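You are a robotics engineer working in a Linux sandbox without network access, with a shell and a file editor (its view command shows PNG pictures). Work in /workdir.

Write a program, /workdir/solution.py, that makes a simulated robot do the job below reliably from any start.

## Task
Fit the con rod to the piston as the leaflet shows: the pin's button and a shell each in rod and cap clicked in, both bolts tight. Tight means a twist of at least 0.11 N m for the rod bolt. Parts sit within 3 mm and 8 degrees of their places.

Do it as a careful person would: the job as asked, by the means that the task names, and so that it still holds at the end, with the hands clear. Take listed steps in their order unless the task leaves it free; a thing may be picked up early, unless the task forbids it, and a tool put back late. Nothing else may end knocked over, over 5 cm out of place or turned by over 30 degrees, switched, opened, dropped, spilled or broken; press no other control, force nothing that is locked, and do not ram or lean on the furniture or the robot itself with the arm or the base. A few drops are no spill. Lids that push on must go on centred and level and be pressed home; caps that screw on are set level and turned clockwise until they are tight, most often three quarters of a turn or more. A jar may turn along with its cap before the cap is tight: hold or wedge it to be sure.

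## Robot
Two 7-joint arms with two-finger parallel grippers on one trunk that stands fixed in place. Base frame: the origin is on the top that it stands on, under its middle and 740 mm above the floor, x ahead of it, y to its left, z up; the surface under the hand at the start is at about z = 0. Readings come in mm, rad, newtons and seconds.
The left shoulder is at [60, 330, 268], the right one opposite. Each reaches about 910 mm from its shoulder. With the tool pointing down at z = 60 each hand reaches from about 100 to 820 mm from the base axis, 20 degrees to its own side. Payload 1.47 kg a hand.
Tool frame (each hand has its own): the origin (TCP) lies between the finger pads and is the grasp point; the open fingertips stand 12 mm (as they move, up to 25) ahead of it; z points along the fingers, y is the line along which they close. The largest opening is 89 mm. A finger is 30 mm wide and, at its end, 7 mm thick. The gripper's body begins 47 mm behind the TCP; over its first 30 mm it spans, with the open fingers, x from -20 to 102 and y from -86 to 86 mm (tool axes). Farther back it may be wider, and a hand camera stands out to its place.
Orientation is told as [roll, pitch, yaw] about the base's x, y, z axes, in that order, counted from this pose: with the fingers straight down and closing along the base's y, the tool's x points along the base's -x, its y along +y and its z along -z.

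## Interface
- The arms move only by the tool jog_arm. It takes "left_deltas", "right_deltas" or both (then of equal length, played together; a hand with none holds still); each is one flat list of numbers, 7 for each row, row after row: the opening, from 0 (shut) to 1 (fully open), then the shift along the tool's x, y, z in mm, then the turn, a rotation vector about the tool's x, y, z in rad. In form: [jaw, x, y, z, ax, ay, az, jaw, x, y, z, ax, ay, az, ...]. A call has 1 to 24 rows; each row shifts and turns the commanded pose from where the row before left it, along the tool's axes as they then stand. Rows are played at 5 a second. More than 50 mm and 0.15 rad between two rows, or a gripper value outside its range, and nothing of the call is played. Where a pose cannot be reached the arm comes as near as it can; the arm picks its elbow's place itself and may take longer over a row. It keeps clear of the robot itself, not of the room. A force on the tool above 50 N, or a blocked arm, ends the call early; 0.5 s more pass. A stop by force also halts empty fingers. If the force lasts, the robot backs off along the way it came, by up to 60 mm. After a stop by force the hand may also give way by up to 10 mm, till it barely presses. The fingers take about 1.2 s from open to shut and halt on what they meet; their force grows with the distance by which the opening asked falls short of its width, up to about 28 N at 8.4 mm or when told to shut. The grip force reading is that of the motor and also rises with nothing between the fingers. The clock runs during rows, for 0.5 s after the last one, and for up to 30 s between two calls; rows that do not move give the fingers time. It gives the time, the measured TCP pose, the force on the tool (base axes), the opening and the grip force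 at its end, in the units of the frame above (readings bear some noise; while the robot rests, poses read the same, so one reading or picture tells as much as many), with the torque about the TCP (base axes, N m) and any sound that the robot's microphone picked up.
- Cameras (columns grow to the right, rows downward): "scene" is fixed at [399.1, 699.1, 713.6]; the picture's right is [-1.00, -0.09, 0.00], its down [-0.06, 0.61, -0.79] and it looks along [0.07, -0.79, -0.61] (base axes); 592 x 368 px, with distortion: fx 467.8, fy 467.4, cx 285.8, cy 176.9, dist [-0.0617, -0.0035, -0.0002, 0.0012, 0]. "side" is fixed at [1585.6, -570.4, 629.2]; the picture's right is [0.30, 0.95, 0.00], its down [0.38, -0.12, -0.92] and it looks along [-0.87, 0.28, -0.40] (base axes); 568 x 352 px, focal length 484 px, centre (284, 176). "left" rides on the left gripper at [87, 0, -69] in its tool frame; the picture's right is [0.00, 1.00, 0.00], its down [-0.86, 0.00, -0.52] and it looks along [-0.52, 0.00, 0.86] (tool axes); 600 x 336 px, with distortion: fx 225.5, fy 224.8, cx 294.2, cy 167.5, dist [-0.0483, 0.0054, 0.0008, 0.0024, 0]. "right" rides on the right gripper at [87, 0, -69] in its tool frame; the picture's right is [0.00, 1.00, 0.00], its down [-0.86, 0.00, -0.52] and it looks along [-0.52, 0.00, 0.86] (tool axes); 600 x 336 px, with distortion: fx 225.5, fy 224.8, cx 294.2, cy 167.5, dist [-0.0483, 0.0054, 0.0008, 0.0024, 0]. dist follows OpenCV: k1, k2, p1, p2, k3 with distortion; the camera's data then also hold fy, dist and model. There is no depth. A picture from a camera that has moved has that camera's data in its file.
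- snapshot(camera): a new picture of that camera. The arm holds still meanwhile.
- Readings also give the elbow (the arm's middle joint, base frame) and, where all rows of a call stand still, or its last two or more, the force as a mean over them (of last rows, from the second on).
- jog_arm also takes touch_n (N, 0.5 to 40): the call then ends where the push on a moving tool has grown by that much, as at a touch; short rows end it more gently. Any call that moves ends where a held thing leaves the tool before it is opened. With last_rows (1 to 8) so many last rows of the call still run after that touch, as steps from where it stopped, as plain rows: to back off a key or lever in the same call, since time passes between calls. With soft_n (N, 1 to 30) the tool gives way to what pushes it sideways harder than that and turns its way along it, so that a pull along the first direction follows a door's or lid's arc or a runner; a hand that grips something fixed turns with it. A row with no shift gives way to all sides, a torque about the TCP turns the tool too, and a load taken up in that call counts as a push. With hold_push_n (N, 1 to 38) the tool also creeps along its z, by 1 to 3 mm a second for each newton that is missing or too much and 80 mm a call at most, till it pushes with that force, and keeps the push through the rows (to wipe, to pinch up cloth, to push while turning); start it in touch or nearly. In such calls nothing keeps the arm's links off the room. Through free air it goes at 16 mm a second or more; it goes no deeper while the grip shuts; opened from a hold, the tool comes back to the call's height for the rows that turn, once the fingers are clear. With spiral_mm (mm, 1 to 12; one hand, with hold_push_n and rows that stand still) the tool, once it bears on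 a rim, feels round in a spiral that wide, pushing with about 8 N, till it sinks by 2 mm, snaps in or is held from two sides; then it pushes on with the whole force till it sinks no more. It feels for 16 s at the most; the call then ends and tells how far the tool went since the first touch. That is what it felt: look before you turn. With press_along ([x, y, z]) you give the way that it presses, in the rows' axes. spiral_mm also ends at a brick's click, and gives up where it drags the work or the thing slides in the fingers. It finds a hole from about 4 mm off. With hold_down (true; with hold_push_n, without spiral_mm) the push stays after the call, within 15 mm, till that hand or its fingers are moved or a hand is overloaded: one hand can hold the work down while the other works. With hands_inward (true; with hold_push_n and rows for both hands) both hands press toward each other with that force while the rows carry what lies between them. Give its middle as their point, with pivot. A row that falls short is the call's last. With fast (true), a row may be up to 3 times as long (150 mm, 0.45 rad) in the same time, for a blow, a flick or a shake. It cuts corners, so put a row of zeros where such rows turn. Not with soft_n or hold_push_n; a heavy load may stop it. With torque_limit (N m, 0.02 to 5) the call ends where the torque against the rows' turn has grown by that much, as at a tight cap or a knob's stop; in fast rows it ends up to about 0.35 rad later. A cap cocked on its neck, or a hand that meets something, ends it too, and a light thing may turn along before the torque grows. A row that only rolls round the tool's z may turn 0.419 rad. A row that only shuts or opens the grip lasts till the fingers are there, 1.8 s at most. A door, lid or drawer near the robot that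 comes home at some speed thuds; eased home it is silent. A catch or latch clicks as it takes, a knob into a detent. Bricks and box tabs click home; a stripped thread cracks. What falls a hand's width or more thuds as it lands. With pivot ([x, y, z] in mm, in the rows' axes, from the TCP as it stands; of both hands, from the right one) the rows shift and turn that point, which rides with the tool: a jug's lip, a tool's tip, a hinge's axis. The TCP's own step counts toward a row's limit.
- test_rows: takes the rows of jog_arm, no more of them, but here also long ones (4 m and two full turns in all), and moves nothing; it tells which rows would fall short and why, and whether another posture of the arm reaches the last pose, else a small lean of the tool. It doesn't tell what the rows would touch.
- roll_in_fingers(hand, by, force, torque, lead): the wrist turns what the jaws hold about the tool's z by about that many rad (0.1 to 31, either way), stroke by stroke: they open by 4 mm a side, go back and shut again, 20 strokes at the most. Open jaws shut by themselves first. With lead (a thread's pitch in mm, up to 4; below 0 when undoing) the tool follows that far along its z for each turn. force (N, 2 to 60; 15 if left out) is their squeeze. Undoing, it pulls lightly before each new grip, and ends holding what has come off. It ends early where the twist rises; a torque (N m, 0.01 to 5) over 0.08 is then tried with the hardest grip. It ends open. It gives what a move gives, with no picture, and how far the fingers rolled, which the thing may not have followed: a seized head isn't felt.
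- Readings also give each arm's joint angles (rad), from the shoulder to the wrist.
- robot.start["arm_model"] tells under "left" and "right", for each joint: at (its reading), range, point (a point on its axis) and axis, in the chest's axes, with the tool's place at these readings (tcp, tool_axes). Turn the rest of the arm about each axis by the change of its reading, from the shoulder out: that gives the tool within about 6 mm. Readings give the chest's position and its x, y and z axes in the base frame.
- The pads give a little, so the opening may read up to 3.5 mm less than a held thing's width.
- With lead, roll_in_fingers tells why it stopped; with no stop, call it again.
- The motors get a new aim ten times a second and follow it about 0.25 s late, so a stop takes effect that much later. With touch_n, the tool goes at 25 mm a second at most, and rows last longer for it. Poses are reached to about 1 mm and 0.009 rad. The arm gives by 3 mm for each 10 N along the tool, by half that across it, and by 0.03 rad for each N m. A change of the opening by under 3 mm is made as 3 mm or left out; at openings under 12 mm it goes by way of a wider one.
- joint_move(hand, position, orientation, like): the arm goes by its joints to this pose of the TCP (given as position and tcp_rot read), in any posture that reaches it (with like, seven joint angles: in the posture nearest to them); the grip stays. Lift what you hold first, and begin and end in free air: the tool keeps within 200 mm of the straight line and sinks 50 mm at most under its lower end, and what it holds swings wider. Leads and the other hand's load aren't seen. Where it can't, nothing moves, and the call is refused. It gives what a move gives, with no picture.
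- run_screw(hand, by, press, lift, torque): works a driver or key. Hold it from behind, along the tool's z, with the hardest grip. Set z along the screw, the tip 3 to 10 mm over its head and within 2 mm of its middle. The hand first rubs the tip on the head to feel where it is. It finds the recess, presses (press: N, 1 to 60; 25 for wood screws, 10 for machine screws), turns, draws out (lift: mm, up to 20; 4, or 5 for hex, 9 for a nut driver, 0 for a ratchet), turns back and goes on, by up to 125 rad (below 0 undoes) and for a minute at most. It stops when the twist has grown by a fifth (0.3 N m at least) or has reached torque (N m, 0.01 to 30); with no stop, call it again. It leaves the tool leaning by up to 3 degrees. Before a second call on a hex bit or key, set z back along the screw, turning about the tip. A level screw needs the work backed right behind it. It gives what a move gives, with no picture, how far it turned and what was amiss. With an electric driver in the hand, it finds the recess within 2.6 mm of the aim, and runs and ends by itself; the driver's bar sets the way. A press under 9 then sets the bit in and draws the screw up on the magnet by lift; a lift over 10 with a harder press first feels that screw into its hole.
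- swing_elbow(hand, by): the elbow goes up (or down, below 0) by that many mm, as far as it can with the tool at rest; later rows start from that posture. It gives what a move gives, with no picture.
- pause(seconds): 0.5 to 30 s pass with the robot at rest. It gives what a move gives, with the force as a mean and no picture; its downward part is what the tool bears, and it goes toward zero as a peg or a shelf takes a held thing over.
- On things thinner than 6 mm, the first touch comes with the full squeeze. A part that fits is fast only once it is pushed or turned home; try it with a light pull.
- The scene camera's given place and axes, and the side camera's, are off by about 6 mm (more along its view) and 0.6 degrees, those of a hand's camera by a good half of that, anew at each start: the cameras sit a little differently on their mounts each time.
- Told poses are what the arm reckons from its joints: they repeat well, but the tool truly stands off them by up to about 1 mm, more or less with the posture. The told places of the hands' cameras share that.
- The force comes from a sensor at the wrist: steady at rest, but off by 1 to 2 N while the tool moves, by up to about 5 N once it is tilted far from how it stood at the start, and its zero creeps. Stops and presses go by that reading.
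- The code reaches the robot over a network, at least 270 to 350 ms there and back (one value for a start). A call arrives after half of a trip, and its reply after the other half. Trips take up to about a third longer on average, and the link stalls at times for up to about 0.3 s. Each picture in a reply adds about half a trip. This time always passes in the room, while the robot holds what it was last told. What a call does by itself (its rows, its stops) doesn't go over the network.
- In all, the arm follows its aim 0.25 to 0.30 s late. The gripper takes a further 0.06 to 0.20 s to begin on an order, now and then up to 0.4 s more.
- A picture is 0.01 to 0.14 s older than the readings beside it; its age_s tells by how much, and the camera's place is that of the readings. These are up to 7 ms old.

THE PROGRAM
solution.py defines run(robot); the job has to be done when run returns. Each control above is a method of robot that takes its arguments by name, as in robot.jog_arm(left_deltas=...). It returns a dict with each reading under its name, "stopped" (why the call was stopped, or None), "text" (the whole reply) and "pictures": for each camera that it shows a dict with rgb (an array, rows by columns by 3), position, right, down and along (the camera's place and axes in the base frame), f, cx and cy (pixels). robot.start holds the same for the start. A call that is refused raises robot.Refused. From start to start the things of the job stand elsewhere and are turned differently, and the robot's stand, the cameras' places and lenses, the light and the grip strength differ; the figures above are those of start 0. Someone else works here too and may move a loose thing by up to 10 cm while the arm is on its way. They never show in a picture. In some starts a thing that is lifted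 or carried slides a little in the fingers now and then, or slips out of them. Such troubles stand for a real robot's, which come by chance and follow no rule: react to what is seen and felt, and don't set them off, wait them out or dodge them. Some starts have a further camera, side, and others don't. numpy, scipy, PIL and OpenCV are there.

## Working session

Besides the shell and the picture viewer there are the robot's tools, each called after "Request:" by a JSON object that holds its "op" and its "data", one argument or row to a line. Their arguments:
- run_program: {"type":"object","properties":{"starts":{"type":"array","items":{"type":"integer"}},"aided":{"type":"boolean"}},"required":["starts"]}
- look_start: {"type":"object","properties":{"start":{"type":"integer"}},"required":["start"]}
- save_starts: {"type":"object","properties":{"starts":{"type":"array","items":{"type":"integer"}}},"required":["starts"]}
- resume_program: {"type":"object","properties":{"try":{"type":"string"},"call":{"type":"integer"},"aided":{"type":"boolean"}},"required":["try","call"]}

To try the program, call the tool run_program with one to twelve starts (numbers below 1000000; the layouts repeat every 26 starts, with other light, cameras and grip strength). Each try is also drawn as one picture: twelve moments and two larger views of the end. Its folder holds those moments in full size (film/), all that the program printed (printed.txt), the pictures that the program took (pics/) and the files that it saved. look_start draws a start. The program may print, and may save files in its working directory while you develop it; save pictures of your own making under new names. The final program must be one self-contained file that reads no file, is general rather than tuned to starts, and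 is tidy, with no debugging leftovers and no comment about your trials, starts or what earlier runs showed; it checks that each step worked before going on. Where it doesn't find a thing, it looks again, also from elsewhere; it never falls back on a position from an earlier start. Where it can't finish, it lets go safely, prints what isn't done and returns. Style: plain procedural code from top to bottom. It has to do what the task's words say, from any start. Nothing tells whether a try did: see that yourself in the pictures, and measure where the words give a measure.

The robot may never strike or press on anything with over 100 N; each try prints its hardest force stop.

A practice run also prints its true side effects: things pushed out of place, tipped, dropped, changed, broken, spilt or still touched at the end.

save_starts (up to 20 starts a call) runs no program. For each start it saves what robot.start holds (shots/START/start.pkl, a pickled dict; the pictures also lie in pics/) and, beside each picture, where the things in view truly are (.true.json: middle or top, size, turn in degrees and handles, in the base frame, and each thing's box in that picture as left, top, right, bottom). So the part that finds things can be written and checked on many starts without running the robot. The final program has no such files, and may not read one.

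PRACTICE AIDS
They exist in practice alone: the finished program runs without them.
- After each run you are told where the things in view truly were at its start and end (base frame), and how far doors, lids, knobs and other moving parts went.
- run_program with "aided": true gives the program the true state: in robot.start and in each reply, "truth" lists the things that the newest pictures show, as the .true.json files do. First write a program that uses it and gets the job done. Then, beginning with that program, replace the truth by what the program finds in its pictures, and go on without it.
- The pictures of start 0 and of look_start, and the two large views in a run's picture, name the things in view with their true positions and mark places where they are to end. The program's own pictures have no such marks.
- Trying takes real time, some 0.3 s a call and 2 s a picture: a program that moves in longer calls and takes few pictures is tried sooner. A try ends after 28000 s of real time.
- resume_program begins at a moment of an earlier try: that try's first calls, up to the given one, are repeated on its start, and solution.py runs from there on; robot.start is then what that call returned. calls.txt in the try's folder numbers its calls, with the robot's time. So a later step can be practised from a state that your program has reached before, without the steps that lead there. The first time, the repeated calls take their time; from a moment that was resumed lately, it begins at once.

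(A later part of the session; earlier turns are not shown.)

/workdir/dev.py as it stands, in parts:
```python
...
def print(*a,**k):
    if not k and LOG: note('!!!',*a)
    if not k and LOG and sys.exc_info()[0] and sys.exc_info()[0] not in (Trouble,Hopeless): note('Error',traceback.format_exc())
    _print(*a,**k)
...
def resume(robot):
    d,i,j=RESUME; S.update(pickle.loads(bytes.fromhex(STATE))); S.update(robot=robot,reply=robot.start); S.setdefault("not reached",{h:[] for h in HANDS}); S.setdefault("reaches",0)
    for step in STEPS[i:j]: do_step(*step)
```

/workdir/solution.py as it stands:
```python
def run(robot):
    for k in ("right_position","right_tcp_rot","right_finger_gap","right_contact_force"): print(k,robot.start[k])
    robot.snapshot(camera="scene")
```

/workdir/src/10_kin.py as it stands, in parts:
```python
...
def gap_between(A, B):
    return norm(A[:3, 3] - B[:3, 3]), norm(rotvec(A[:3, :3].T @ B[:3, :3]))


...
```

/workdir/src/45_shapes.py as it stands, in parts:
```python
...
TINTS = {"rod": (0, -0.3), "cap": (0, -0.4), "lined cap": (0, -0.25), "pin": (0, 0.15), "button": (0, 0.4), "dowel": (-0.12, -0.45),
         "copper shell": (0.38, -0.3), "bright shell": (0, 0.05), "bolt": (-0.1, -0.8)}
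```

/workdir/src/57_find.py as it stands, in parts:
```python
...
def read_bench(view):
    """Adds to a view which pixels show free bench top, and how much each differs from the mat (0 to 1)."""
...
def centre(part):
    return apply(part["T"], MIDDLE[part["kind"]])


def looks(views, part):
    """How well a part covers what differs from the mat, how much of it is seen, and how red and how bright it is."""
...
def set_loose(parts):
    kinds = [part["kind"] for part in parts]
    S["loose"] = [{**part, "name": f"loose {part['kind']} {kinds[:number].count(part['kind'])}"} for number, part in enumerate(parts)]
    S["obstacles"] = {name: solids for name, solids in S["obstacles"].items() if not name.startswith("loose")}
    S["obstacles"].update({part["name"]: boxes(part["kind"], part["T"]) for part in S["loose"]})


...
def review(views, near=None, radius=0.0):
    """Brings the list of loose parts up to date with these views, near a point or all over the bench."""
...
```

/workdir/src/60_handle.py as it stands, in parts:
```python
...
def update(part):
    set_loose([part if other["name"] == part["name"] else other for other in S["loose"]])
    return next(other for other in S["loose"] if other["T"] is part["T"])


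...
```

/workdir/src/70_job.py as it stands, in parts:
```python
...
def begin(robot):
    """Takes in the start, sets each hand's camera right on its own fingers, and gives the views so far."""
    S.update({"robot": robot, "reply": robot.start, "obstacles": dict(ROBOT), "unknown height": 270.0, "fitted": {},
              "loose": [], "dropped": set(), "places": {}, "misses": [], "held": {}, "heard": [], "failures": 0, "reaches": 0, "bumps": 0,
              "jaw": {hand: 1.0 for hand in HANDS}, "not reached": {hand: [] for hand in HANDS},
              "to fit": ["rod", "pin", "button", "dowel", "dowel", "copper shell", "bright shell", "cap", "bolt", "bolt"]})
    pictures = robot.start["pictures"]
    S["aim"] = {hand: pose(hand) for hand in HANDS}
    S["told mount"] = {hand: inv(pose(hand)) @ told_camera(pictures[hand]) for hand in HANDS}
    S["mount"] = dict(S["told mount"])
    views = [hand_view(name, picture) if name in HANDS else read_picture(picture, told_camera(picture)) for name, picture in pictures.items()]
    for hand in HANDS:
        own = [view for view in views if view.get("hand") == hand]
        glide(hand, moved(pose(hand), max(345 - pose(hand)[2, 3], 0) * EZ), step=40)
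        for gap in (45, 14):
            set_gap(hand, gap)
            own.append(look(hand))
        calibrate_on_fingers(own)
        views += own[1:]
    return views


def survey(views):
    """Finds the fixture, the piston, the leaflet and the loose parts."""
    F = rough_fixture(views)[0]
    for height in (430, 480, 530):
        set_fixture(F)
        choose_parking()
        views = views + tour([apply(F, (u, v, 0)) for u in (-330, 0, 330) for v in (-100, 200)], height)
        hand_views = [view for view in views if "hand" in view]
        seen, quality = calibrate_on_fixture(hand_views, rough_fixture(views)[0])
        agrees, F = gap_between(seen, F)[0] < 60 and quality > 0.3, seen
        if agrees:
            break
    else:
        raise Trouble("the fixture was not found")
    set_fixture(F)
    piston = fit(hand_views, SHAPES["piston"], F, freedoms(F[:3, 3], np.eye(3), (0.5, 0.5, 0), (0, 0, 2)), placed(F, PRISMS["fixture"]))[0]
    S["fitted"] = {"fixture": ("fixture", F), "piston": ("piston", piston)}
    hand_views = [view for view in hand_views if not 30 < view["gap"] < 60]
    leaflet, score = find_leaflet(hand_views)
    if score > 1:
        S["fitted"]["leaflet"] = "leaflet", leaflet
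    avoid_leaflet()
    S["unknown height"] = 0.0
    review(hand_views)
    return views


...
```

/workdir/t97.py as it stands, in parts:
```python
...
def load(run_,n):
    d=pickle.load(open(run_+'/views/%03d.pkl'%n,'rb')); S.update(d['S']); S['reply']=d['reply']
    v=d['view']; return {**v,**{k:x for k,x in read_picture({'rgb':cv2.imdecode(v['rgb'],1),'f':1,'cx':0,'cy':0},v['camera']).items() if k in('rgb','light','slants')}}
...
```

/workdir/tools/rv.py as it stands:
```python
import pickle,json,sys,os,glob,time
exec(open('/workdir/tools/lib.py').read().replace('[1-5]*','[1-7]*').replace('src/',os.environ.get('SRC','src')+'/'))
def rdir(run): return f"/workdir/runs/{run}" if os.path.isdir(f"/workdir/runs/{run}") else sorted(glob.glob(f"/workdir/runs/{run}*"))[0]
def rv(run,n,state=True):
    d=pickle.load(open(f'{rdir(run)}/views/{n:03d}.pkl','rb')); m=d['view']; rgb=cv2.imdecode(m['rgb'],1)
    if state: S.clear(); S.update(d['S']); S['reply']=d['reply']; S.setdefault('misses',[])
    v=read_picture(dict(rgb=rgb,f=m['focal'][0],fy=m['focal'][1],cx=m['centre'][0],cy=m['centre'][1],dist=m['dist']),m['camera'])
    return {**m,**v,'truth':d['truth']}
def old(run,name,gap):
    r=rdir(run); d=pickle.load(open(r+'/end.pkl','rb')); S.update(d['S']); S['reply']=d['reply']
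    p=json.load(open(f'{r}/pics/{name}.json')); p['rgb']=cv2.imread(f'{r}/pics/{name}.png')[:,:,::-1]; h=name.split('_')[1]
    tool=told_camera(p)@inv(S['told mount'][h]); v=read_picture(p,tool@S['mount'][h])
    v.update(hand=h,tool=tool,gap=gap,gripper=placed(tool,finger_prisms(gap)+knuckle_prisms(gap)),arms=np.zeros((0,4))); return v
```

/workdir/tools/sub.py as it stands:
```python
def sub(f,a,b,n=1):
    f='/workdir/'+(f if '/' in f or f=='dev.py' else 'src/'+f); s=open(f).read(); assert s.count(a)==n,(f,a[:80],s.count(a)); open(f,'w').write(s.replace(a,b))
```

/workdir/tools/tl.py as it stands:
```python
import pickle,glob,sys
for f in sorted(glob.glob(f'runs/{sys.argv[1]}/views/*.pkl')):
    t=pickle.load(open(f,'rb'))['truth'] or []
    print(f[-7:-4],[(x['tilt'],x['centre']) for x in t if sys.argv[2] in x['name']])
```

```bash
cd /workdir; sed -n 776,1230p runs/080_start396/log.txt | grep "#\|!!!\|=====" | cut -c1-170 | head -120; cat src/57_find.py
```

```text
===== 10 the first bolt call 625 542s
  # review [] 
!!! the first bolt: the bolt is not where it was; trying again
  # review [] 
  # review [] 
  # review [] 
  # review [bol0 62] 
  # review [bol0 11] 
  # identify bolt 0 0.12 [277. -72.  6.] [-0. -0. -0.] TRUE [ 0.7 0. -0.5] tilt 85/85 [0.67 0.7 0.66 0.7 ] 
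  # identify bolt 0 0.07 [277. -72.  7.] [-0. -0.1 0.2] TRUE [ 0.7 0.2 -0.7] tilt 85/85 [0.65 0.62 0.65 0.67] 
  # examine bolt [ 0.1 -0.1 0.  0.1 0.5 0.1] TRUE [ 0.2 -0.4 -0.7] tilt 85/84 [0.51 0.51 0.5 0.5 ] 
  # take bolt right [0] 0.9 11s
  # fetch right 0.4 [ 0.59 -0.57 -0.58] 26s
  # examine bolt [-0. -0.1 -0. -0.1 -0.5 -0.1] TRUE [ 0. -0.2 -1. ] tilt 0/0 [0.35 0.41 0.41 0.4 ] 
  # refresh [ 0.5 -0.5  0.19] pis: [-0.0 0.5 0.0 0.0 0.0 0.2] rod: [-0.3 0.1 193.8 -0.1 0.1 0.8] lin: [-0.4 0.3 193.8 -0.3 0.0 1.1] [135.0 45.0] [0.53 0.52] 
  # insert bolt [ 0.  0. 22.1] 43s
  # refresh [-0.09 0.07 0.34] pis: [0.0 0.4 0.0 0.0 0.0 0.4] rod: [-0.3 -0.2 193.8 -0.5 0.1 0.8] lin: [-0.4 -0.1 193.9 -0.1 0.1 1.0] [135.0 45.0] [0.61 0.61] 
  # press bolt -1 7.9 55s
===== 11 the second bolt call 697 603s
  # review [] 
  # review [] 
  # review [] 
  # review [] 
  # review [] 
  # review [] 
  # review [] 
  # review [] 
  # review [] 
  # review [] 
  # review [] 
  # review [] 
  # review [] 
  # review [] 
  # review [] 
  # review [] 
  # review [] 
  # review [] 
  # review [] 
  # review [] 
  # review [] 
  # review [bol0 48] 
  # review [] 
!!! the second bolt: the bolt is not where it was; trying again
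  # review [] 
  # review [] 
  # review [] 
  # review [] 
  # review [] 
  # review [] 
  # review [] 
  # review [] 
  # review [] 
  # review [] 
  # review [] 
  # review [] 
  # review [] 
  # review [] 
  # review [] 
  # review [] 
  # review [] 
  # review [] 
  # review [] 
  # review [] 
  # review [] 
  # review [] 
  # review [] 
  # review [] 
  # review [] 
  # review [bol0 47] 
  # review [] 
!!! the second bolt: the bolt is not where it was; trying again
  # review [] 
  # review [] 
  # review [] 


# ----------------------------------------------------------------------------------------------
# Finding the loose parts
# ----------------------------------------------------------------------------------------------
def solid_prisms(solid):
    """An obstacle as prisms, in slices so that it still shows where it reaches behind a camera."""
    T, half, radius = solid
    levels = np.linspace(-half[2], half[2], int(half[2] / 25) + 2)
    return placed(T, [tube(*zs, radius) if radius else cuboid(*zip(-half[:2], half[:2]), zs) for zs in zip(levels, levels[1:])])


def standing(skip=()):
    """Prisms of all that stands on the bench for good, or has been fitted, and can hide a part."""
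    found = [p for name in (*ROBOT, "cartons") for solid in S["obstacles"][name] for p in solid_prisms(solid)]
    return found + [p for name, (kind, T) in S["fitted"].items() if name not in skip for p in placed(T, PRISMS[kind])]


def arm_mask(view):
    mask = silhouette(view, view["gripper"])
    depth = apply(inv(view["camera"]), view["arms"][:, :3])[:, 2]
    for ball in view["arms"][depth > view["arms"][:, 3]]:
        across = axes(ball[:3] - view["camera"][:3, 3], EY + 0.3 * EX)[:, :2]
        cv2.fillConvexPoly(mask, np.round(project(view, ball[:3] + circle(ball[3] + 4) @ across.T)).astype(np.int32), 1)
    return mask


def read_bench(view):
    """Adds to a view which pixels show free bench top, and how much each differs from the mat (0 to 1)."""
    blue, green, bright = colours(view)
    rows, columns = green.shape
    pixels = np.stack(np.meshgrid(np.arange(0, columns, 4), np.arange(0, rows, 4)), axis=2) + 1.5
    spots = apply(inv(S["F"]), sight(view, pixels, 0))[..., :2]
    bench = np.all((spots > BENCH_LOW) & (spots < BENCH_HIGH), axis=2).astype(np.uint8)
    covered = cv2.dilate(arm_mask(view) | silhouette(view, standing()), np.ones((5, 5), np.uint8))
    free = (cv2.resize(bench, None, fx=4, fy=4, interpolation=cv2.INTER_NEAREST)[:rows, :columns] > 0) & (covered == 0)
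    mat = free & ~blue & (green > 0.6 * np.median(green[free])) if free.any() else free
    usual = []
    for layer in (green, bright):
        small = [cv2.resize((mat * a).astype(np.float32), None, fx=0.25, fy=0.25, interpolation=cv2.INTER_AREA) for a in (layer, 1)]
        total, share = (cv2.GaussianBlur(a, (0, 0), 3.5) + 0.01 * cv2.GaussianBlur(a, (0, 0), 15) + 1e-5 * a.mean() for a in small)
        usual.append(cv2.resize(total / np.maximum(share, 1e-12), (columns, rows)))
    greyer = np.clip(((usual[0] - green) / np.maximum(usual[0], 0.15) - 0.25) / 0.5, 0, 1)
    lit = np.clip((np.abs(bright - usual[1]) - 0.2) / 0.5, 0, 1)
    view.update(free=free.astype(np.float32), green=green, shade=bright - usual[1], foreign=((1 - (1 - greyer) * (1 - lit)) * free * ~blue).astype(np.float32))
    return view


def find_leaflet(views):
    """The leaflet's pose, from a pale board that has the green mat before it and beside it, and how well that fits."""
    evidence = []
    for view in map(read_bench, views):
        usual = np.percentile(view["green"][view["free"] > 0], 75) if view["free"].any() else 1.0
        mat = np.clip(view["green"] / usual * 4 - 1.5, 0, 1).astype(np.float32)
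        evidence.append((view, [(1 - mat) * view["free"] - 2 * mat, (2 * mat - 1) * view["free"]]))
    marks = [(x, -95 + 0.577 * z, z, 0) for x in (-200, -100, 0, 100, 200) for z in (10, 80, 160, 250)]
    marks += [(x, -108, 0, 1) for x in np.arange(-200, 201, 40)] + [(s * 222, y, 0, 1) for s in SIDES for y in (-100, -80)]
    ahead = np.arctan2(S["F"][1, 0], S["F"][0, 0])
    T, score = best_place(evidence, marks, ahead + rad(np.arange(-50, 51, 2)))
    return fit(views, SHAPES["leaflet"], T, freedoms(T[:3, 3], np.eye(3), (5, 5, 0), (0, 0, 1.2)))[0], score


def surface_points(kind):
    """Points spread over a part's surface, in its own frame."""
    found = []
    for p in PRISMS[kind]:
        grid = np.stack(np.meshgrid(*[np.arange(a + 0.7, b, 1.5) for a, b in zip(p["a"].min(axis=0), p["a"].max(axis=0))]), axis=2).reshape(-1, 2)
        grid = grid[within(p, grid)]
        levels = np.linspace(p["low"] + 0.5, p["high"] - 0.5, int((p["high"] - p["low"]) / 1.5) + 1)
        found.append(apply(p["T"], np.c_[np.tile(grid, (len(levels), 1)), np.repeat(levels, len(grid))]))
    found = np.concatenate(found)
    return found[RANDOM.permutation(len(found))[:2500]]


POINTS = {kind: surface_points(kind) for kind in RESTS}
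SIZE = {kind: norm(POINTS[kind] - MIDDLE[kind], axis=1).max() for kind in RESTS}


def stencil(view, kind, T, scale):
    """A part's outline in a view shrunk by scale, with a band round it, and the pixel of its first corner."""
    pixels = (project(view, apply(T, POINTS[kind])) + 0.5) / scale - 0.5
    corner = np.floor(pixels.min(axis=0)).astype(int) - 4
    cells = np.round(pixels - corner).astype(int)
    inside = np.zeros(cells.max(axis=0)[::-1] + 5, np.uint8)
    inside[cells[:, 1], cells[:, 0]] = 1
    inside = cv2.morphologyEx(inside, cv2.MORPH_CLOSE, np.ones((3, 3), np.uint8))
    return inside.astype(np.float32), (cv2.dilate(inside, np.ones((7, 7), np.uint8)) - inside).astype(np.float32), corner


def cut(image, first, size):
    return sample(image, np.stack(np.meshgrid(np.arange(size[0]), np.arange(size[1])), axis=2) + first)


def guesses(view, wanted, near=None, radius=0.0):
    """Poses at which parts of the wanted kinds and rests would explain a patch that differs from the mat."""
    labels, _ = ndimage.label(ndimage.binary_closing(view["foreign"] > 0.5, iterations=2))
    found = []
    for number, box in enumerate(ndimage.find_objects(labels), 1):
        pixels = np.argwhere(labels[box] == number)[:, ::-1] + [box[1].start, box[0].start]
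        spot = sight(view, pixels.mean(axis=0), 12)
        ray = spot - view["camera"][:3, 3]
        grain = (ray @ view["camera"][:3, 2]) / view["focal"][0]
        if grain > 2.6 or -ray[2] < 0.45 * norm(ray) or (near is not None and norm((spot - near)[:2]) > radius + 40):
            continue
        scale = max(1.0, 1.5 / grain)
        shrunk = [cv2.resize(view[name], None, fx=1 / scale, fy=1 / scale, interpolation=cv2.INTER_AREA) for name in ("foreign", "free")]
        low, high = pixels.min(axis=0) / scale, pixels.max(axis=0) / scale
        for kind, rest in wanted:
            lying, period, rarity = RESTS[kind][rest]
            span = 1.3 * SIZE[kind] / grain / scale + 8
            first = np.minimum(low - span, high - 1.7 * span).astype(int)
            seen, known = (cut(image, first, np.maximum(high + span, low + 1.7 * span) - first) for image in shrunk)
            tries = []
            for angle in rad(np.arange(0, period or 1, 10 if SIZE[kind] > 28 else 15)):
                T = turn(EZ, angle) @ lying
                T = moved(T, (spot - apply(T, MIDDLE[kind])) * [1, 1, 0])
                inside, band, corner = stencil(view, kind, T, scale)
                if not 0.2 < len(pixels) / scale ** 2 / inside.sum() < (60 if rarity < 1 else 3) or np.any(np.greater(inside.shape, seen.shape)):
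                    break
                hit, spill, shown = (cv2.matchTemplate(a, b, cv2.TM_CCORR) for a, b in ((seen, inside), (seen, band), (known, inside)))
                overlap = hit / (0.7 * shown + 0.3 * inside.sum() + spill)
                row, column = np.unravel_index(overlap.argmax(), overlap.shape)
                middle = apply(T, MIDDLE[kind])
                there = sight(view, project(view, middle) + (first + [column, row] - corner) * scale, middle[2])
                tries.append({"overlap": overlap[row, column], "kind": kind, "rest": rest, "T": moved(T, there - middle)})
            found += sorted(tries, key=lambda guess: -guess["overlap"])[:1]
    return [guess for guess in found if guess["overlap"] > 0.3]


def centre(part):
    return apply(part["T"], MIDDLE[part["kind"]])


def looks(views, part):
    """How well a part covers what differs from the mat, how much of it is seen, and how red and how bright it is."""
    sums = np.zeros(5)
    for view in views:
        if framed(view, project(view, centre(part)), 0):
            scale = max(1.0, 250 / norm(centre(part) - view["camera"][:3, 3]))
            inside, band, corner = stencil(view, part["kind"], part["T"], scale)
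            area = (np.stack(np.meshgrid(*[np.arange(n) for n in inside.shape[::-1]]), axis=2) + corner + 0.5) * scale - 0.5
            foreign, free, green, shade = (sample(view[name], area) for name in ("foreign", "free", "green", "shade"))
            hit = foreign * inside
            sums += np.array([hit.sum(), (free * inside).sum(), (foreign * band).sum(), (hit * green).sum(), (hit * shade).sum()]) * scale ** 2
    hit, shown, spill, green, shade = sums
    return hit / (shown + spill + 5), shown, -green / (hit + 1), shade / (hit + 1)


def judge(views, part, may_lean=True):
    """The part fitted to the views that show it, with scores from 0 to 1 for its edges and for all of it; None if too little of it shows."""
    views = [view for view in views if framed(view, project(view, centre(part)), -10)]
    if looks(views, part)[1] < 25:
        return None
    model = SHAPES[part["kind"]]
    level = fit(views, model, part["T"], freedoms(centre(part), np.eye(3), (2, 2, 0.7), (0, 0, 5)))
    leaning = fit(views, model, level[0], freedoms(centre(part), np.eye(3), (1, 1, 1.5), (5, 5, 3)))
    T, quality = leaning if may_lean and part["kind"] != "dowel" and leaning[1] > level[1] + 0.05 else level
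    return {**part, "T": T, "edges": quality, "score": quality * likeness(views, {**part, "T": T})}


def rocked(views, part):
    """A shell on its back may lie level or rolled to either side: the one of these that fits best. Other parts stay as they are."""
    if not part or "shell" not in part["kind"] or part["rest"]:
        return part
    upright = frame(part["T"][:3, 3], axes(EZ, part["T"][:3, 1]))
    ways = [judge(views, {**part, "T": upright @ turn(EY, roll)}, may_lean=False) for roll in rad([0, 11.3, -11.3])]
    return max(filter(None, [part, *ways]), key=lambda way: way["edges"])


def identify(views, part):
    """Like judge, but unless the part fits very well as it is, it is tried in all the ways that it can lie."""
    kind, best = part["kind"], rocked(views, judge(views, part))
    if not best or best["score"] > 0.45:
        return best
    ahead, target = (best["T"] @ inv(RESTS[kind][part["rest"]][0]))[:3, 0], project(views[-1], apply(best["T"], POINTS[kind])).mean(axis=0)
    for rest, (lying, period, rarity) in enumerate(RESTS[kind]):
        for angle in rad(np.arange(0, period or 1, 15 if SIZE[kind] < 20 else 180)) if rarity <= 1 or kind in S["dropped"] else ():
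            T = turn(EZ, angle + np.arctan2(ahead[1], ahead[0])) @ lying
            middle = apply(T, POINTS[kind].mean(axis=0))
            guess = {**part, "rest": rest, "T": moved(T, sight(views[-1], target, middle[2]) - middle)}
            other = judge(views, guess) if likeness(views, guess) > best["score"] else None
            best = rocked(views, other) if other and other["score"] > best["score"] + 0.02 else best
    return best


def floating(part):
    """Whether a pin is meant to lie in its cradle or to lean, with nothing there that could bear it."""
    propped = part["kind"] == "pin" and part["rest"] not in (1, 2)
    return propped and distances(apply(part["T"], POINTS["pin"][:300]), S["obstacles"]["holders"] + S["obstacles"]["posts"]).min() > 6


def likeness(views, part):
    if floating(part):
        return 0.0
    overlap, shown, red, shade = looks(views, part)
    (usual_red, usual_shade), rarity = TINTS[part["kind"]], RESTS[part["kind"]][part["rest"]][2]
    tint = np.exp(-((red - usual_red) / 0.25) ** 2 - ((shade - usual_shade) / 0.7 / (1 + rarity)) ** 2)
    return overlap * tint * shown / (shown + 25) * (1 - 0.15 * rarity)


def clashing(views, a, b):
    """Whether two parts claim the same patch, on the bench or in all the views that show them."""
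    if norm(centre(a) - centre(b)) > SIZE[a["kind"]] + SIZE[b["kind"]] + 40:
        return False
    points = [apply(part["T"], POINTS[part["kind"]][:400]) for part in (a, b)]

    def shared(flats):
        gaps = cdist(*[flat[:, :2] for flat in flats])
        return max(np.mean(gaps.min(axis=0) < 3), np.mean(gaps.min(axis=1) < 3))

    seen = [shared([sight(view, project(view, p), 0) for p in points]) for view in views if framed(view, project(view, centre(a)), 0)]
    return shared(points) > 0.25 or min(seen, default=0) > 0.6


def boxes(kind, T):
    return [block(T @ p["T"], (*p["a"].min(axis=0), p["low"]), (*p["a"].max(axis=0), p["high"])) for p in PRISMS[kind]]


def set_loose(parts):
    kinds = [part["kind"] for part in parts]
    S["loose"] = [{**part, "name": f"loose {part['kind']} {kinds[:number].count(part['kind'])}"} for number, part in enumerate(parts)]
    S["obstacles"] = {name: solids for name, solids in S["obstacles"].items() if not name.startswith("loose")}
    S["obstacles"].update({part["name"]: boxes(part["kind"], part["T"]) for part in S["loose"]})


def trust(part):
    """A part's score, lessened for each miss at that place."""
    return part["score"] * 0.75 ** sum(kind == part["kind"] and norm(place - centre(part)) < 25 for kind, place in S["misses"])


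def review(views, near=None, radius=0.0):
    """Brings the list of loose parts up to date with these views, near a point or all over the bench."""
    views = [read_bench(view) for view in views]
    wanted = [(kind, rest) for kind in set(S["to fit"]) for rest, (_, _, rarity) in enumerate(RESTS[kind]) if rarity < 1 or kind in S["dropped"]]
    fresh = []
    for guess in sorted((g for view in views for g in guesses(view, wanted, near, radius)), key=lambda g: -g["overlap"]):
        if not any((g["kind"], g["rest"]) == (guess["kind"], guess["rest"]) and norm(centre(g) - centre(guess)) < 6 for g in fresh):
            fresh.append(guess)
    found, kept = [], []
    for part in S["loose"]:
        close = near is not None and norm((centre(part) - near)[:2]) < radius
        found.append(close and judge(views, part) or {**part, "score": min(part["score"], 0.25)})
    for like, guess in sorted(((likeness(views, guess), guess) for guess in fresh), key=lambda entry: -entry[0]):
        if like > 0.22 and not any(part["score"] > 0.7 * like and clashing(views, part, guess) for part in found):
            found += filter(None, [judge(views, guess)])
    for part in sorted(found, key=lambda p: -p["score"] * SIZE[p["kind"]] ** 0.35):
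        same = sum(other["kind"] == part["kind"] and trust(other) >= trust(part) for other in kept)
        if part["score"] > 0.1 and same < S["to fit"].count(part["kind"]) and not any(clashing(views, part, other) for other in kept):
            kept.append(part)
    set_loose(kept)
```

```bash
cd /workdir; grep -n "# review\|# identify bolt\|!!!\|=====" runs/080_start396/log.txt | cut -c1-170 | awk -F: '$1<790' | tail -32; sed -n 1230,1262p runs/080_start396/log.txt | grep "#" | cut -c1-170; python3 tools/tl.py 080_start396 bolt | uniq -f1 | head -30
```

```text
510:  # review [] 
513:  # review [] 
516:  # review [] 
520:  # review [] 
524:  # review [] 
528:  # review [] 
534:  # review [] 
538:  # review [] 
541:  # review [] 
546:  # review [] 
554:  # review [] 
565:  # review [] 
576:  # review [] 
582:  # review [] 
585:  # review [] 
598:  # review [bol0 61] 
606:  # review [bol0 25] 
614:  # review [bol0 25] 
618:  # review [bol0 55] 
624:  # review [bol0 25] 
627:  # review [bol0 25 cap0 16] 
630:===== 9 the cap on the rod call 504 425s
635:  # review [bol0 25 lin0 15] 
645:!!! the cap on the rod: the lined cap has left the fingers; trying again
650:  # review [bol0 25 lin0 16] 
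656:  # review [bol0 25 lin0 17] 
666:!!! the cap on the rod: the lined cap has left the fingers; trying again
671:  # review [bol0 25 lin0 15] 
677:  # review [bol0 25 lin0 17] 
776:===== 10 the first bolt call 625 542s
782:  # review [] 
783:!!! the first bolt: the bolt is not where it was; trying again
  # review [bol0 33] 
  # review [bol0 10] 
  # identify bolt 0 0.11 [ 562. -162.  6.] [ 0. -0.1 -0. ] TRUE [-0.4 2. -0.4] tilt 85/85 [0.67 0.68 0.66 0.67] 
  # identify bolt 0 0.11 [ 562. -162.  7.] [ 0. -0.1 0.2] TRUE [-0.5 2.1 -0.6] tilt 85/85 [0.62 0.67 0.63 0.66] 
  # examine bolt [-0.2 -0. -0.1 0.  0.4 -0. ] TRUE [ 2.1 0.3 -1.1] tilt 85/84 [0.49 0.48 0.48 0.48] 
  # take bolt right [0] 0.8 13s
  # fetch right 0.6 [-0.19 -0.79 -0.58] 28s
003 [(85, [562.0, -160.0, 6.0]), (85, [278.0, -72.0, 6.0])]
008 [(85, [562.0, -160.0, 6.0]), (0, [477.0, -279.0, 218.0])]
102 [(85, [562.0, -160.0, 6.0]), (85, [278.0, -72.0, 6.0])]
020 [(85, [562.0, -160.0, 6.0]), (0, [477.0, -279.0, 218.0])]
027 [(85, [562.0, -160.0, 75.0]), (0, [477.0, -279.0, 218.0])]
037 [(0, [428.0, -231.0, 271.0]), (0, [477.0, -279.0, 218.0])]
050 [(0, [429.0, -231.0, 218.0]), (0, [477.0, -279.0, 218.0])]
072 [(0, [428.0, -230.0, 218.0]), (0, [476.0, -278.0, 211.0])]
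101 [(0, [428.0, -230.0, 211.0]), (0, [476.0, -279.0, 211.0])]
111 [(85, [562.0, -160.0, 6.0]), (85, [278.0, -72.0, 6.0])]
666 [(85, [562.0, -160.0, 6.0]), (85, [278.0, -72.0, 75.0])]
679 [(85, [562.0, -160.0, 6.0]), (0, [476.0, -278.0, 269.0])]
692 [(85, [562.0, -160.0, 6.0]), (0, [477.0, -279.0, 218.0])]
```

```bash
cd /workdir; grep -n "TINTS" -A3 src/45_shapes.py src/55_look.py | head; grep -n "def colours" -A12 src/*.py | cut -d- -f3-; grep -n "def read_picture" -A22 src/*.py | cut -d- -f3-; cat > t100.py <<'P'
exec(open('/workdir/tools/rv.py').read())
import re
for run in sys.argv[1:]:
    L=open(f'runs/{run}/log.txt').read().split('\n'); out=[]
    for i,l in enumerate(L):
        m=re.match(r'  # examine',l)
        if l.startswith('  # take'):
            snaps=[int(x.split()[0]) for x in L[:i] if 'snapshot' in x]
            k=max(j for j in range(i) if L[j].startswith('  # identify')); n=[int(x.split()[0]) for x in L[:k] if 'snapshot' in x][-1]
            v=read_bench(rv(run,n)); kind=' '.join(l.split()[2:4]) if l.split()[3] not in('left','right') else l.split()[2]
            p=min((p for p in S['loose'] if p['kind']==kind),key=lambda p:norm(centre(p)-v['tool'][:3,3]),default=None)
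            if p:
                o,s,r,sh=looks([v],p); out.append('%s%d o%.2f r%+.2f s%+.2f'%(kind[:3],p['rest'],o,r-TINTS[kind][0],sh-TINTS[kind][1]))
    mat=v['free']>0; print(run,'mat green %.2f'%np.median(v['green'][mat]),np.median(v['rgb'][mat],axis=0),' | '.join(out))
P
python3 t100.py 080_start396 080_start395 080_start397 071_start324
```

```text
src/45_shapes.py:87:TINTS = {"rod": (0, -0.3), "cap": (0, -0.4), "lined cap": (0, -0.25), "pin": (0, 0.15), "button": (0, 0.4), "dowel": (-0.12, -0.45),
src/45_shapes.py-88-         "copper shell": (0.38, -0.3), "bright shell": (0, 0.05), "bolt": (-0.1, -0.8)}
src/55_look.py:73:def colours(view):
    """Where a picture is blue, and how green and how bright it is (as logarithms)."""
    r, g, b = np.moveaxis(cv2.GaussianBlur(view["rgb"], (0, 0), 0.7) + 4, 2, 0)
    return (b > 1.1 * g + 2) & (g > 1.08 * r + 3), np.log(g / r), np.log(r + g + b)


def best_place(evidence, marks, angles):
    """The pose on the bench at which the marks (x, y, z, layer) gather the most evidence, and how much.

    Evidence is a list of views, each with its layers: pictures of what speaks for a mark and against it."""
    step, pad, size = 6.0, 75, (150, 290)
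    grid = np.stack(np.meshgrid(np.arange(-pad, size[0] + pad), np.arange(-pad, size[1] + pad) - size[1] // 2, indexing="ij"), axis=2) * step
    votes = {(z, layer): sum(sample(layers[layer], project(view, np.dstack([grid, np.full(grid.shape[:2], z)]))) for view, layers in evidence)
src/40_fit.py:106:def read_picture(picture, camera):
    """A picture with its camera's pose and lens, ready for fitting."""
    rgb = picture["rgb"].astype(np.float32)
    soft = cv2.GaussianBlur(rgb, (0, 0), 1.0)
    gx, gy = cv2.Sobel(soft, -1, 1, 0, scale=1 / 8), cv2.Sobel(soft, -1, 0, 1, scale=1 / 8)
    xx, xy, yy = (gx * gx).sum(axis=2), (gx * gy).sum(axis=2), (gy * gy).sum(axis=2)
    return {"rgb": rgb, "light": (rgb / 255) ** 2.2, "camera": camera, "slants": np.dstack([xx, xy, yy]) / (xx + yy + 40)[..., None],
            "focal": np.array([picture["f"], picture.get("fy", picture["f"])]), "centre": np.array([picture["cx"], picture["cy"]]),
            "dist": np.array(picture.get("dist", np.zeros(5)))}


def distort(view, xy):
    k1, k2, p1, p2, k3 = view["dist"]
    x, y = xy[..., 0], xy[..., 1]
    r = np.minimum(x * x + y * y, 3.5)
    gain = 1 + r * (k1 + r * (k2 + r * k3))
    return np.stack([x * gain + 2 * p1 * x * y + p2 * (r + 2 * x * x), y * gain + p1 * (r + 2 * y * y) + 2 * p2 * x * y], axis=-1)


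def project(view, points):
    """Pixels of points; those behind the camera fall far outside the picture."""
    local = apply(inv(view["camera"]), points)
    xy = np.clip(local[..., :2] / np.maximum(local[..., 2:], 1e-3), -8, 8)
080_start396 mat green 0.39 [ 74. 111. 115.] rod0 o0.44 r-0.14 s+0.39 | pin0 o0.51 r-0.20 s-0.21 | but0 o0.87 r-0.11 s+0.21 | dow0 o0.45 r-0.25 s-0.35 | dow0 o0.52 r-0.25 s-0.33 | cop0 o0.85 r+0.01 s+0.05 | cop0 o0.85 r-0.05 s-0.02 | cop0 o0.87 r-0.02 s+0.10 | bri0 o0.63 r-0.14 s+0.32 | lin0 o0.62 r-0.16 s+0.44 | bol0 o0.52 r-0.35 s-0.13 | bol0 o0.76 r-0.29 s-0.06
080_start395 mat green 0.26 [ 95. 125. 121.] rod0 o0.77 r+0.04 s+0.34 | pin0 o0.65 r-0.02 s-0.33 | but0 o0.86 r+0.01 s-0.18 | dow0 o0.68 r+0.01 s-0.17 | dow0 o0.63 r-0.02 s-0.38 | cop0 o0.80 r+0.18 s+0.24 | cop0 o0.77 r+0.22 s+0.18 | bri0 o0.87 r+0.02 s+0.12 | lin0 o0.88 r+0.03 s+0.35 | bol0 o0.83 r-0.02 s-0.12 | bol0 o0.85 r-0.10 s-0.06
080_start397 mat green 0.24 [74. 95. 83.] rod0 o0.77 r+0.01 s+0.24 | rod0 o0.75 r+0.01 s+0.26 | pin0 o0.64 r-0.05 s-0.35 | but0 o0.80 r+0.03 s+0.20 | dow0 o0.60 r-0.04 s-0.16 | dow0 o0.63 r-0.05 s-0.31 | cop0 o0.85 r+0.08 s+0.16 | bri0 o0.85 r-0.01 s+0.06 | lin1 o0.73 r-0.02 s+0.22 | bol0 o0.85 r-0.07 s-0.10 | bol0 o0.82 r+0.03 s+0.12 | bol0 o0.85 r-0.05 s-0.03
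071_start324 mat green 0.17 [ 92. 109.  95.] rod0 o0.72 r+0.07 s+0.31 | pin0 o0.68 r+0.02 s-0.26 | but0 o0.78 r+0.09 s+0.23 | dow0 o0.66 r+0.06 s+0.08 | dow0 o0.71 r+0.05 s-0.10 | cop0 o0.82 r+0.20 s+0.14 | bri0 o0.87 r+0.06 s-0.03 | lin0 o0.85 r+0.06 s+0.31 | bol0 o0.88 r-0.01 s-0.13 | bol0 o0.88 r+0.10 s+0.06
```

```bash
cd /workdir; cat > t101.py <<'P'
exec(open('/workdir/tools/rv.py').read())
for run in sorted(r for pat in sys.argv[1].split(',') for r in glob.glob('runs/'+pat)):
    fs=sorted(glob.glob(run+'/views/*.pkl'),key=lambda f:int(f.split('/')[-1][:-4]))
    if len(fs)<40: continue
    res={h:[] for h in HANDS}
    for f in fs[12::max(len(fs)//14,1)]:
        try: v=read_bench(rv(run[5:],int(f.split('/')[-1][:-4])))
        except Exception as e: continue
        m=v['free']>0
        if m.sum()>3000:
            r,g,b=np.median(v['rgb'][m],axis=0)+4; res[v['hand']].append((np.log(g/r),np.log(b/g)))
    print(run[5:8],run[14:],' '.join('%s %s+-%s'%(h[0],np.median(a,axis=0).round(2),np.abs(a-np.median(a,axis=0)).max(axis=0).round(2)) for h,a in res.items() if a),flush=True)
P
(OMP_NUM_THREADS=1 python3 t101.py '071_*,080_*,060_*' > /tmp/a.txt 2>&1 & OMP_NUM_THREADS=1 python3 t101.py '077_*,048_*' > /tmp/b.txt 2>&1; wait); cat /tmp/a.txt /tmp/b.txt; grep -n "colours(\|\"green\"\]" src/*.py | cut -c1-170
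```

```text
060 312 l [ 0.19 -0.09]+-[0. 0.] r [ 0.19 -0.13]+-[0.02 0.01]
060 317 l [ 0.22 -0.08]+-[0. 0.] r [0.33 0.  ]+-[0.01 0.01]
060 318 r [ 0.19 -0.14]+-[0.03 0.01]
060 319 r [ 0.26 -0.07]+-[0.03 0.01]
071 324 l [ 0.24 -0.1 ]+-[0. 0.] r [ 0.17 -0.13]+-[0.01 0.01]
071 325 l [ 0.25 -0.05]+-[0. 0.] r [ 0.29 -0.02]+-[0.03 0.01]
071 326 l [ 0.18 -0.14]+-[0. 0.] r [ 0.2  -0.12]+-[0.01 0.01]
071 327 l [ 0.22 -0.13]+-[0.03 0.05] r [ 0.23 -0.13]+-[0.01 0.02]
071 328 l [ 0.26 -0.07]+-[0. 0.] r [ 0.24 -0.06]+-[0.04 0.01]
071 329 l [ 0.28 -0.08]+-[0.01 0.  ] r [ 0.27 -0.06]+-[0.01 0.01]
071 330 l [ 0.26 -0.08]+-[0. 0.] r [ 0.23 -0.1 ]+-[0.02 0.02]
071 331 l [ 0.29 -0.04]+-[0.01 0.  ] r [ 0.29 -0.07]+-[0.02 0.01]
071 332 l [ 0.23 -0.09]+-[0. 0.] r [ 0.24 -0.1 ]+-[0.02 0.01]
071 333 l [ 0.24 -0.08]+-[0.01 0.01] r [ 0.22 -0.1 ]+-[0. 0.]
071 334 l [ 0.19 -0.1 ]+-[0.01 0.01] r [ 0.2  -0.06]+-[0.02 0.01]
071 335 l [ 0.21 -0.09]+-[0.02 0.01]
080 395 l [ 0.25 -0.03]+-[0.01 0.  ] r [ 0.2  -0.06]+-[0.02 0.01]
080 396 l [ 0.24 -0.03]+-[0. 0.] r [0.38 0.04]+-[0.02 0.01]
080 397 r [ 0.23 -0.12]+-[0.02 0.01]
048 182 l [ 0.22 -0.09]+-[0.01 0.  ] r [ 0.22 -0.08]+-[0.02 0.01]
048 183 l [ 0.24 -0.02]+-[0. 0.] r [ 0.22 -0.04]+-[0.02 0.01]
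048 184 l [ 0.23 -0.1 ]+-[0. 0.] r [ 0.23 -0.07]+-[0.02 0.01]
048 185 l [ 0.22 -0.1 ]+-[0. 0.] r [ 0.22 -0.08]+-[0.03 0.01]
048 186 l [ 0.26 -0.08]+-[0. 0.] r [ 0.24 -0.1 ]+-[0.01 0.01]
048 188 l [ 0.19 -0.1 ]+-[0. 0.] r [ 0.24 -0.08]+-[0.02 0.01]
048 189 r [ 0.25 -0.1 ]+-[0.02 0.01]
048 193 r [ 0.24 -0.1 ]+-[0.02 0.02]
048 197 l [ 0.27 -0.04]+-[0.03 0.02] r [ 0.25 -0.06]+-[0.03 0.01]
048 201 l [ 0.23 -0.1 ]+-[0.01 0.01] r [ 0.23 -0.12]+-[0.03 0.01]
048 203 l [ 0.21 -0.05]+-[0.02 0.01] r [ 0.21 -0.08]+-[0. 0.]
048 205 l [ 0.25 -0.07]+-[0.02 0.02] r [ 0.21 -0.09]+-[0. 0.]
077 377 l [ 0.26 -0.1 ]+-[0.01 0.  ] r [ 0.24 -0.1 ]+-[0.03 0.01]
077 379 l [ 0.21 -0.07]+-[0.01 0.01] r [ 0.26 -0.03]+-[0.01 0.01]
077 380 l [ 0.19 -0.13]+-[0. 0.] r [ 0.24 -0.09]+-[0.03 0.01]
077 381 l [ 0.25 -0.11]+-[0. 0.] r [ 0.16 -0.15]+-[0.02 0.02]
077 382 l [ 0.21 -0.14]+-[0. 0.] r [ 0.23 -0.13]+-[0.03 0.01]
077 383 l [ 0.16 -0.14]+-[0.01 0.01] r [ 0.19 -0.11]+-[0.03 0.01]
077 384 l [ 0.19 -0.1 ]+-[0.01 0.01] r [ 0.21 -0.1 ]+-[0.02 0.01]
077 385 l [ 0.24 -0.1 ]+-[0.01 0.01] r [ 0.2  -0.13]+-[0. 0.]
077 386 l [ 0.22 -0.07]+-[0.01 0.  ] r [ 0.2  -0.08]+-[0.01 0.01]
077 387 l [ 0.17 -0.09]+-[0.02 0.03] r [ 0.18 -0.11]+-[0.   0.01]
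077 389 l [ 0.19 -0.09]+-[0. 0.] r [ 0.2  -0.08]+-[0.02 0.01]
src/55_look.py:73:def colours(view):
src/55_look.py:100:    away = [cv2.distanceTransform((~colours(view)[0]).astype(np.uint8), cv2.DIST_L2, 3) for view in views]
src/57_find.py:30:    blue, green, bright = colours(view)
src/57_find.py:53:        usual = np.percentile(view["green"][view["free"] > 0], 75) if view["free"].any() else 1.0
src/57_find.py:54:        mat = np.clip(view["green"] / usual * 4 - 1.5, 0, 1).astype(np.float32)
```

```bash
cd /workdir; python3 - <<'P'
exec(open('tools/sub.py').read())
sub('55_look.py','''    r, g, b = np.moveaxis(cv2.GaussianBlur(view["rgb"], (0, 0), 0.7) + 4, 2, 0)
''','''    r, g, b = np.moveaxis((cv2.GaussianBlur(view["rgb"], (0, 0), 0.7) + 4) / S["cast"].get(view.get("hand"), 1), 2, 0)
''')
sub('57_find.py','''def find_leaflet(views):''','''def balance_white(views):
    """Notes each hand camera's colour cast, from how it shows the green mat."""
    for hand in HANDS:
        mat = np.concatenate([view["rgb"][read_bench(view)["free"] > 0] for view in views if view["hand"] == hand]) + 4
        if len(mat) > 2000:
            S["cast"][hand] = np.median(mat / mat.mean(axis=1, keepdims=True), axis=0) / MAT_COLOUR


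def find_leaflet(views):''')
sub('57_find.py','''def solid_prisms(solid):''','''MAT_COLOUR = np.float32([0.879, 1.106, 1.015])  # red, green and blue, as shares of their mean


def solid_prisms(solid):''')
sub('70_job.py','''    leaflet, score = find_leaflet(hand_views)
''','''    balance_white(hand_views)
    leaflet, score = find_leaflet(hand_views)
''')
sub('70_job.py','''"unknown height": 270.0, "fitted": {},''','''"unknown height": 270.0, "cast": {}, "fitted": {},''')
sub('tools/rv.py',"S.setdefault('misses',[])","S.setdefault('misses',[]); S.setdefault('cast',dict(CAST))")
open('tools/rv.py','a').write("CAST={}\n")
sub('dev.py','S.setdefault("reaches",0)\n','S.setdefault("cast",{}); S.setdefault("reaches",0)\n')
P
cat > t102.py <<'P'
exec(open('/workdir/tools/rv.py').read())
import re
for run in sys.argv[1:]:
    st=pickle.load(open(f'runs/{run}/step0.pkl','rb')); L=open(f'runs/{run}/log.txt').read().split('\n'); end=next(i for i,l in enumerate(L) if l.startswith('===== 0'))
    ns=[int(x.split()[0]) for x in L[:end] if 'snapshot' in x]
    truth={}
    for on in (0,1):
        CAST.clear(); views=[]
        for n in ns:
            v=rv(run,n); v['tool']=v['tool']; views.append(v)
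            for t in v['truth'] or []: truth[(t['name'],tuple(np.round(np.array(t['centre'])/20)))]=np.array(t['centre'])
        S.clear(); S.update(st['S']); S['reply']=st['reply']; S['cast']={}; set_loose([]); S['fitted'].pop('leaflet',None)
        for v in views: v['camera']=v['tool']@S['mount'][v['hand']]
        views=[v for v in views if not 30<v['gap']<60]
        if on: balance_white(views)
        T,score=find_leaflet(views); S['fitted']['leaflet']='leaflet',T
        review(views)
        err=lambda p:min(norm(centre(p)-c) for c in truth.values())
        print(run[9:],on,{h[0]:c.round(2).tolist() for h,c in S['cast'].items()},'leaf %.0f %.1f'%(score,gap_between(T,st['S']['fitted']['leaflet'][1])[0]),' '.join('%s%d:%d%s'%(p['kind'][:3],p['rest'],100*p['score'],'' if err(p)<8 else '!') for p in sorted(S['loose'],key=lambda p:p['kind'])),flush=True)
P
(OMP_NUM_THREADS=1 timeout 570 python3 t102.py 080_start396 060_start317 071_start324 > /tmp/a.txt 2>&1 & OMP_NUM_THREADS=1 timeout 570 python3 t102.py 077_start381 077_start383 071_start331 > /tmp/b.txt 2>&1; wait); cat /tmp/a.txt /tmp/b.txt | sed 's/\([0-9]\.[0-9][0-9]\)[0-9]*/\1/g'
```

```text
396 0 {} leaf 4 0.0 bol0:32 bol0:24 bri0:26 but0:46 cap0:28 cop0:47 dow0:14 pin0:26 rod0:17
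396 1 {'l': [0.97, 0.98, 1.03], 'r': [0.87, 0.99, 1.12]} leaf 4 0.0 bol0:50 bol0:45 bri0:51 but0:54 cap0:51 cop0:50 dow0:26 dow0:22 pin0:37 rod0:40
317 0 {} leaf 4 0.0 bol0:45 bol0:42 bri0:33 but0:51 cap0:39 cop0:47 dow0:29 dow0:15 pin0:29 rod0:29
317 1 {'l': [1.00, 1.0, 0.99], 'r': [0.91, 0.99, 1.08]} leaf 4 0.0 bol0:49 bol0:48 bri0:42 but0:54 cap0:48 cop0:47 dow0:32 dow0:21 pin1:19! rod0:39
324 0 {} leaf 4 0.0 bol0:56 bol0:55 bri0:43 but0:46 cap0:45 cop0:41 dow0:32 dow0:22 pin0:41 rod0:39
324 1 {'l': [1.00, 1.00, 0.98], 'r': [1.07, 0.99, 0.94]} leaf 4 0.0 bol0:55 bol0:50 bri0:42 but0:49 cap0:44 cop0:46 dow0:28 dow0:22 pin0:39 rod0:41
381 0 {} leaf 3 0.0 bol0:44 bol0:40 bri0:33 but0:44 cap0:37 cop0:34 dow0:29 dow0:26 pin0:38 rod0:32
381 1 {'l': [1.00, 1.00, 0.99], 'r': [1.08, 1.0, 0.93]} leaf 3 0.0 bol0:42 bol0:39 bri0:32 but0:46 cap0:36 cop0:41 dow0:24 dow0:21 pin0:35 rod0:34
383 0 {} leaf 4 0.0 bol0:44 bol0:43 bri0:41 but0:45 cap0:48 cop0:18 dow0:31 dow0:29 pin0:21 rod0:33
383 1 {'l': [1.08, 0.99, 0.93], 'r': [1.04, 0.99, 0.97]} leaf 4 0.0 bol0:42 bol0:42 bri0:40 but0:49 cap0:45 cop0:18 dow0:28 dow0:27 pin0:18 rod0:34
331 0 {} leaf 3 0.0 bol0:34 bol0:32 bri0:39 but0:48 cap0:38 cop0:24 dow0:27 dow0:24 pin0:21 rod0:36
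331 1 {'l': [0.95, 1.0, 1.03], 'r': [0.95, 1.00, 1.02]} leaf 3 0.0 bol0:41 bol0:37 bri0:43 but0:50 cap0:45 cop0:24 dow0:36 dow0:31 pin0:24 rod0:39
```

```bash
cd /workdir && cat c.sh && ls src src_bak* -d && wc -l src/*.py && ls v | tail
```

```text
cd /workdir; cat src/[1-7]*.py > solution.py; python3 -m pyflakes solution.py
python3 - <<'P'
import ast,re
s=open('solution.py').read(); t=ast.parse(s)
names=[n.name for n in t.body if isinstance(n,(ast.FunctionDef,ast.ClassDef))]
for n in t.body:
    if isinstance(n,ast.Assign):
        names+=[x.id for tg in n.targets for x in ast.walk(tg) if isinstance(x,ast.Name)]
print('unused:',[n for n in names if len(re.findall(r'\b'+n+r'\b',s))<2],'dups:',[n for n in set(names) if names.count(n)>1],'lines',s.count('\n'),'longest',max(map(len,s.split('\n'))))
print(re.findall(r'.*(?:open\(|pickle|truth|print\().*',s))
P
src
src_bak_033
src_bak_036
src_bak_039
src_bak_041
src_bak_046
src_bak_049
src_bak_055
src_bak_070
src_bak_073
src_bak_076
src_bak_078
src_bak_feed
   172 src/10_kin.py
   157 src/20_world.py
   334 src/30_motion.py
   260 src/40_fit.py
    88 src/45_shapes.py
   151 src/55_look.py
   261 src/57_find.py
   200 src/58_grasp.py
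   368 src/60_handle.py
   284 src/65_fit_in.py
   200 src/70_job.py
  2475 total
a.png
b.png
clean_072.py
clean_079.py
l.txt
t.png
t2.png
```

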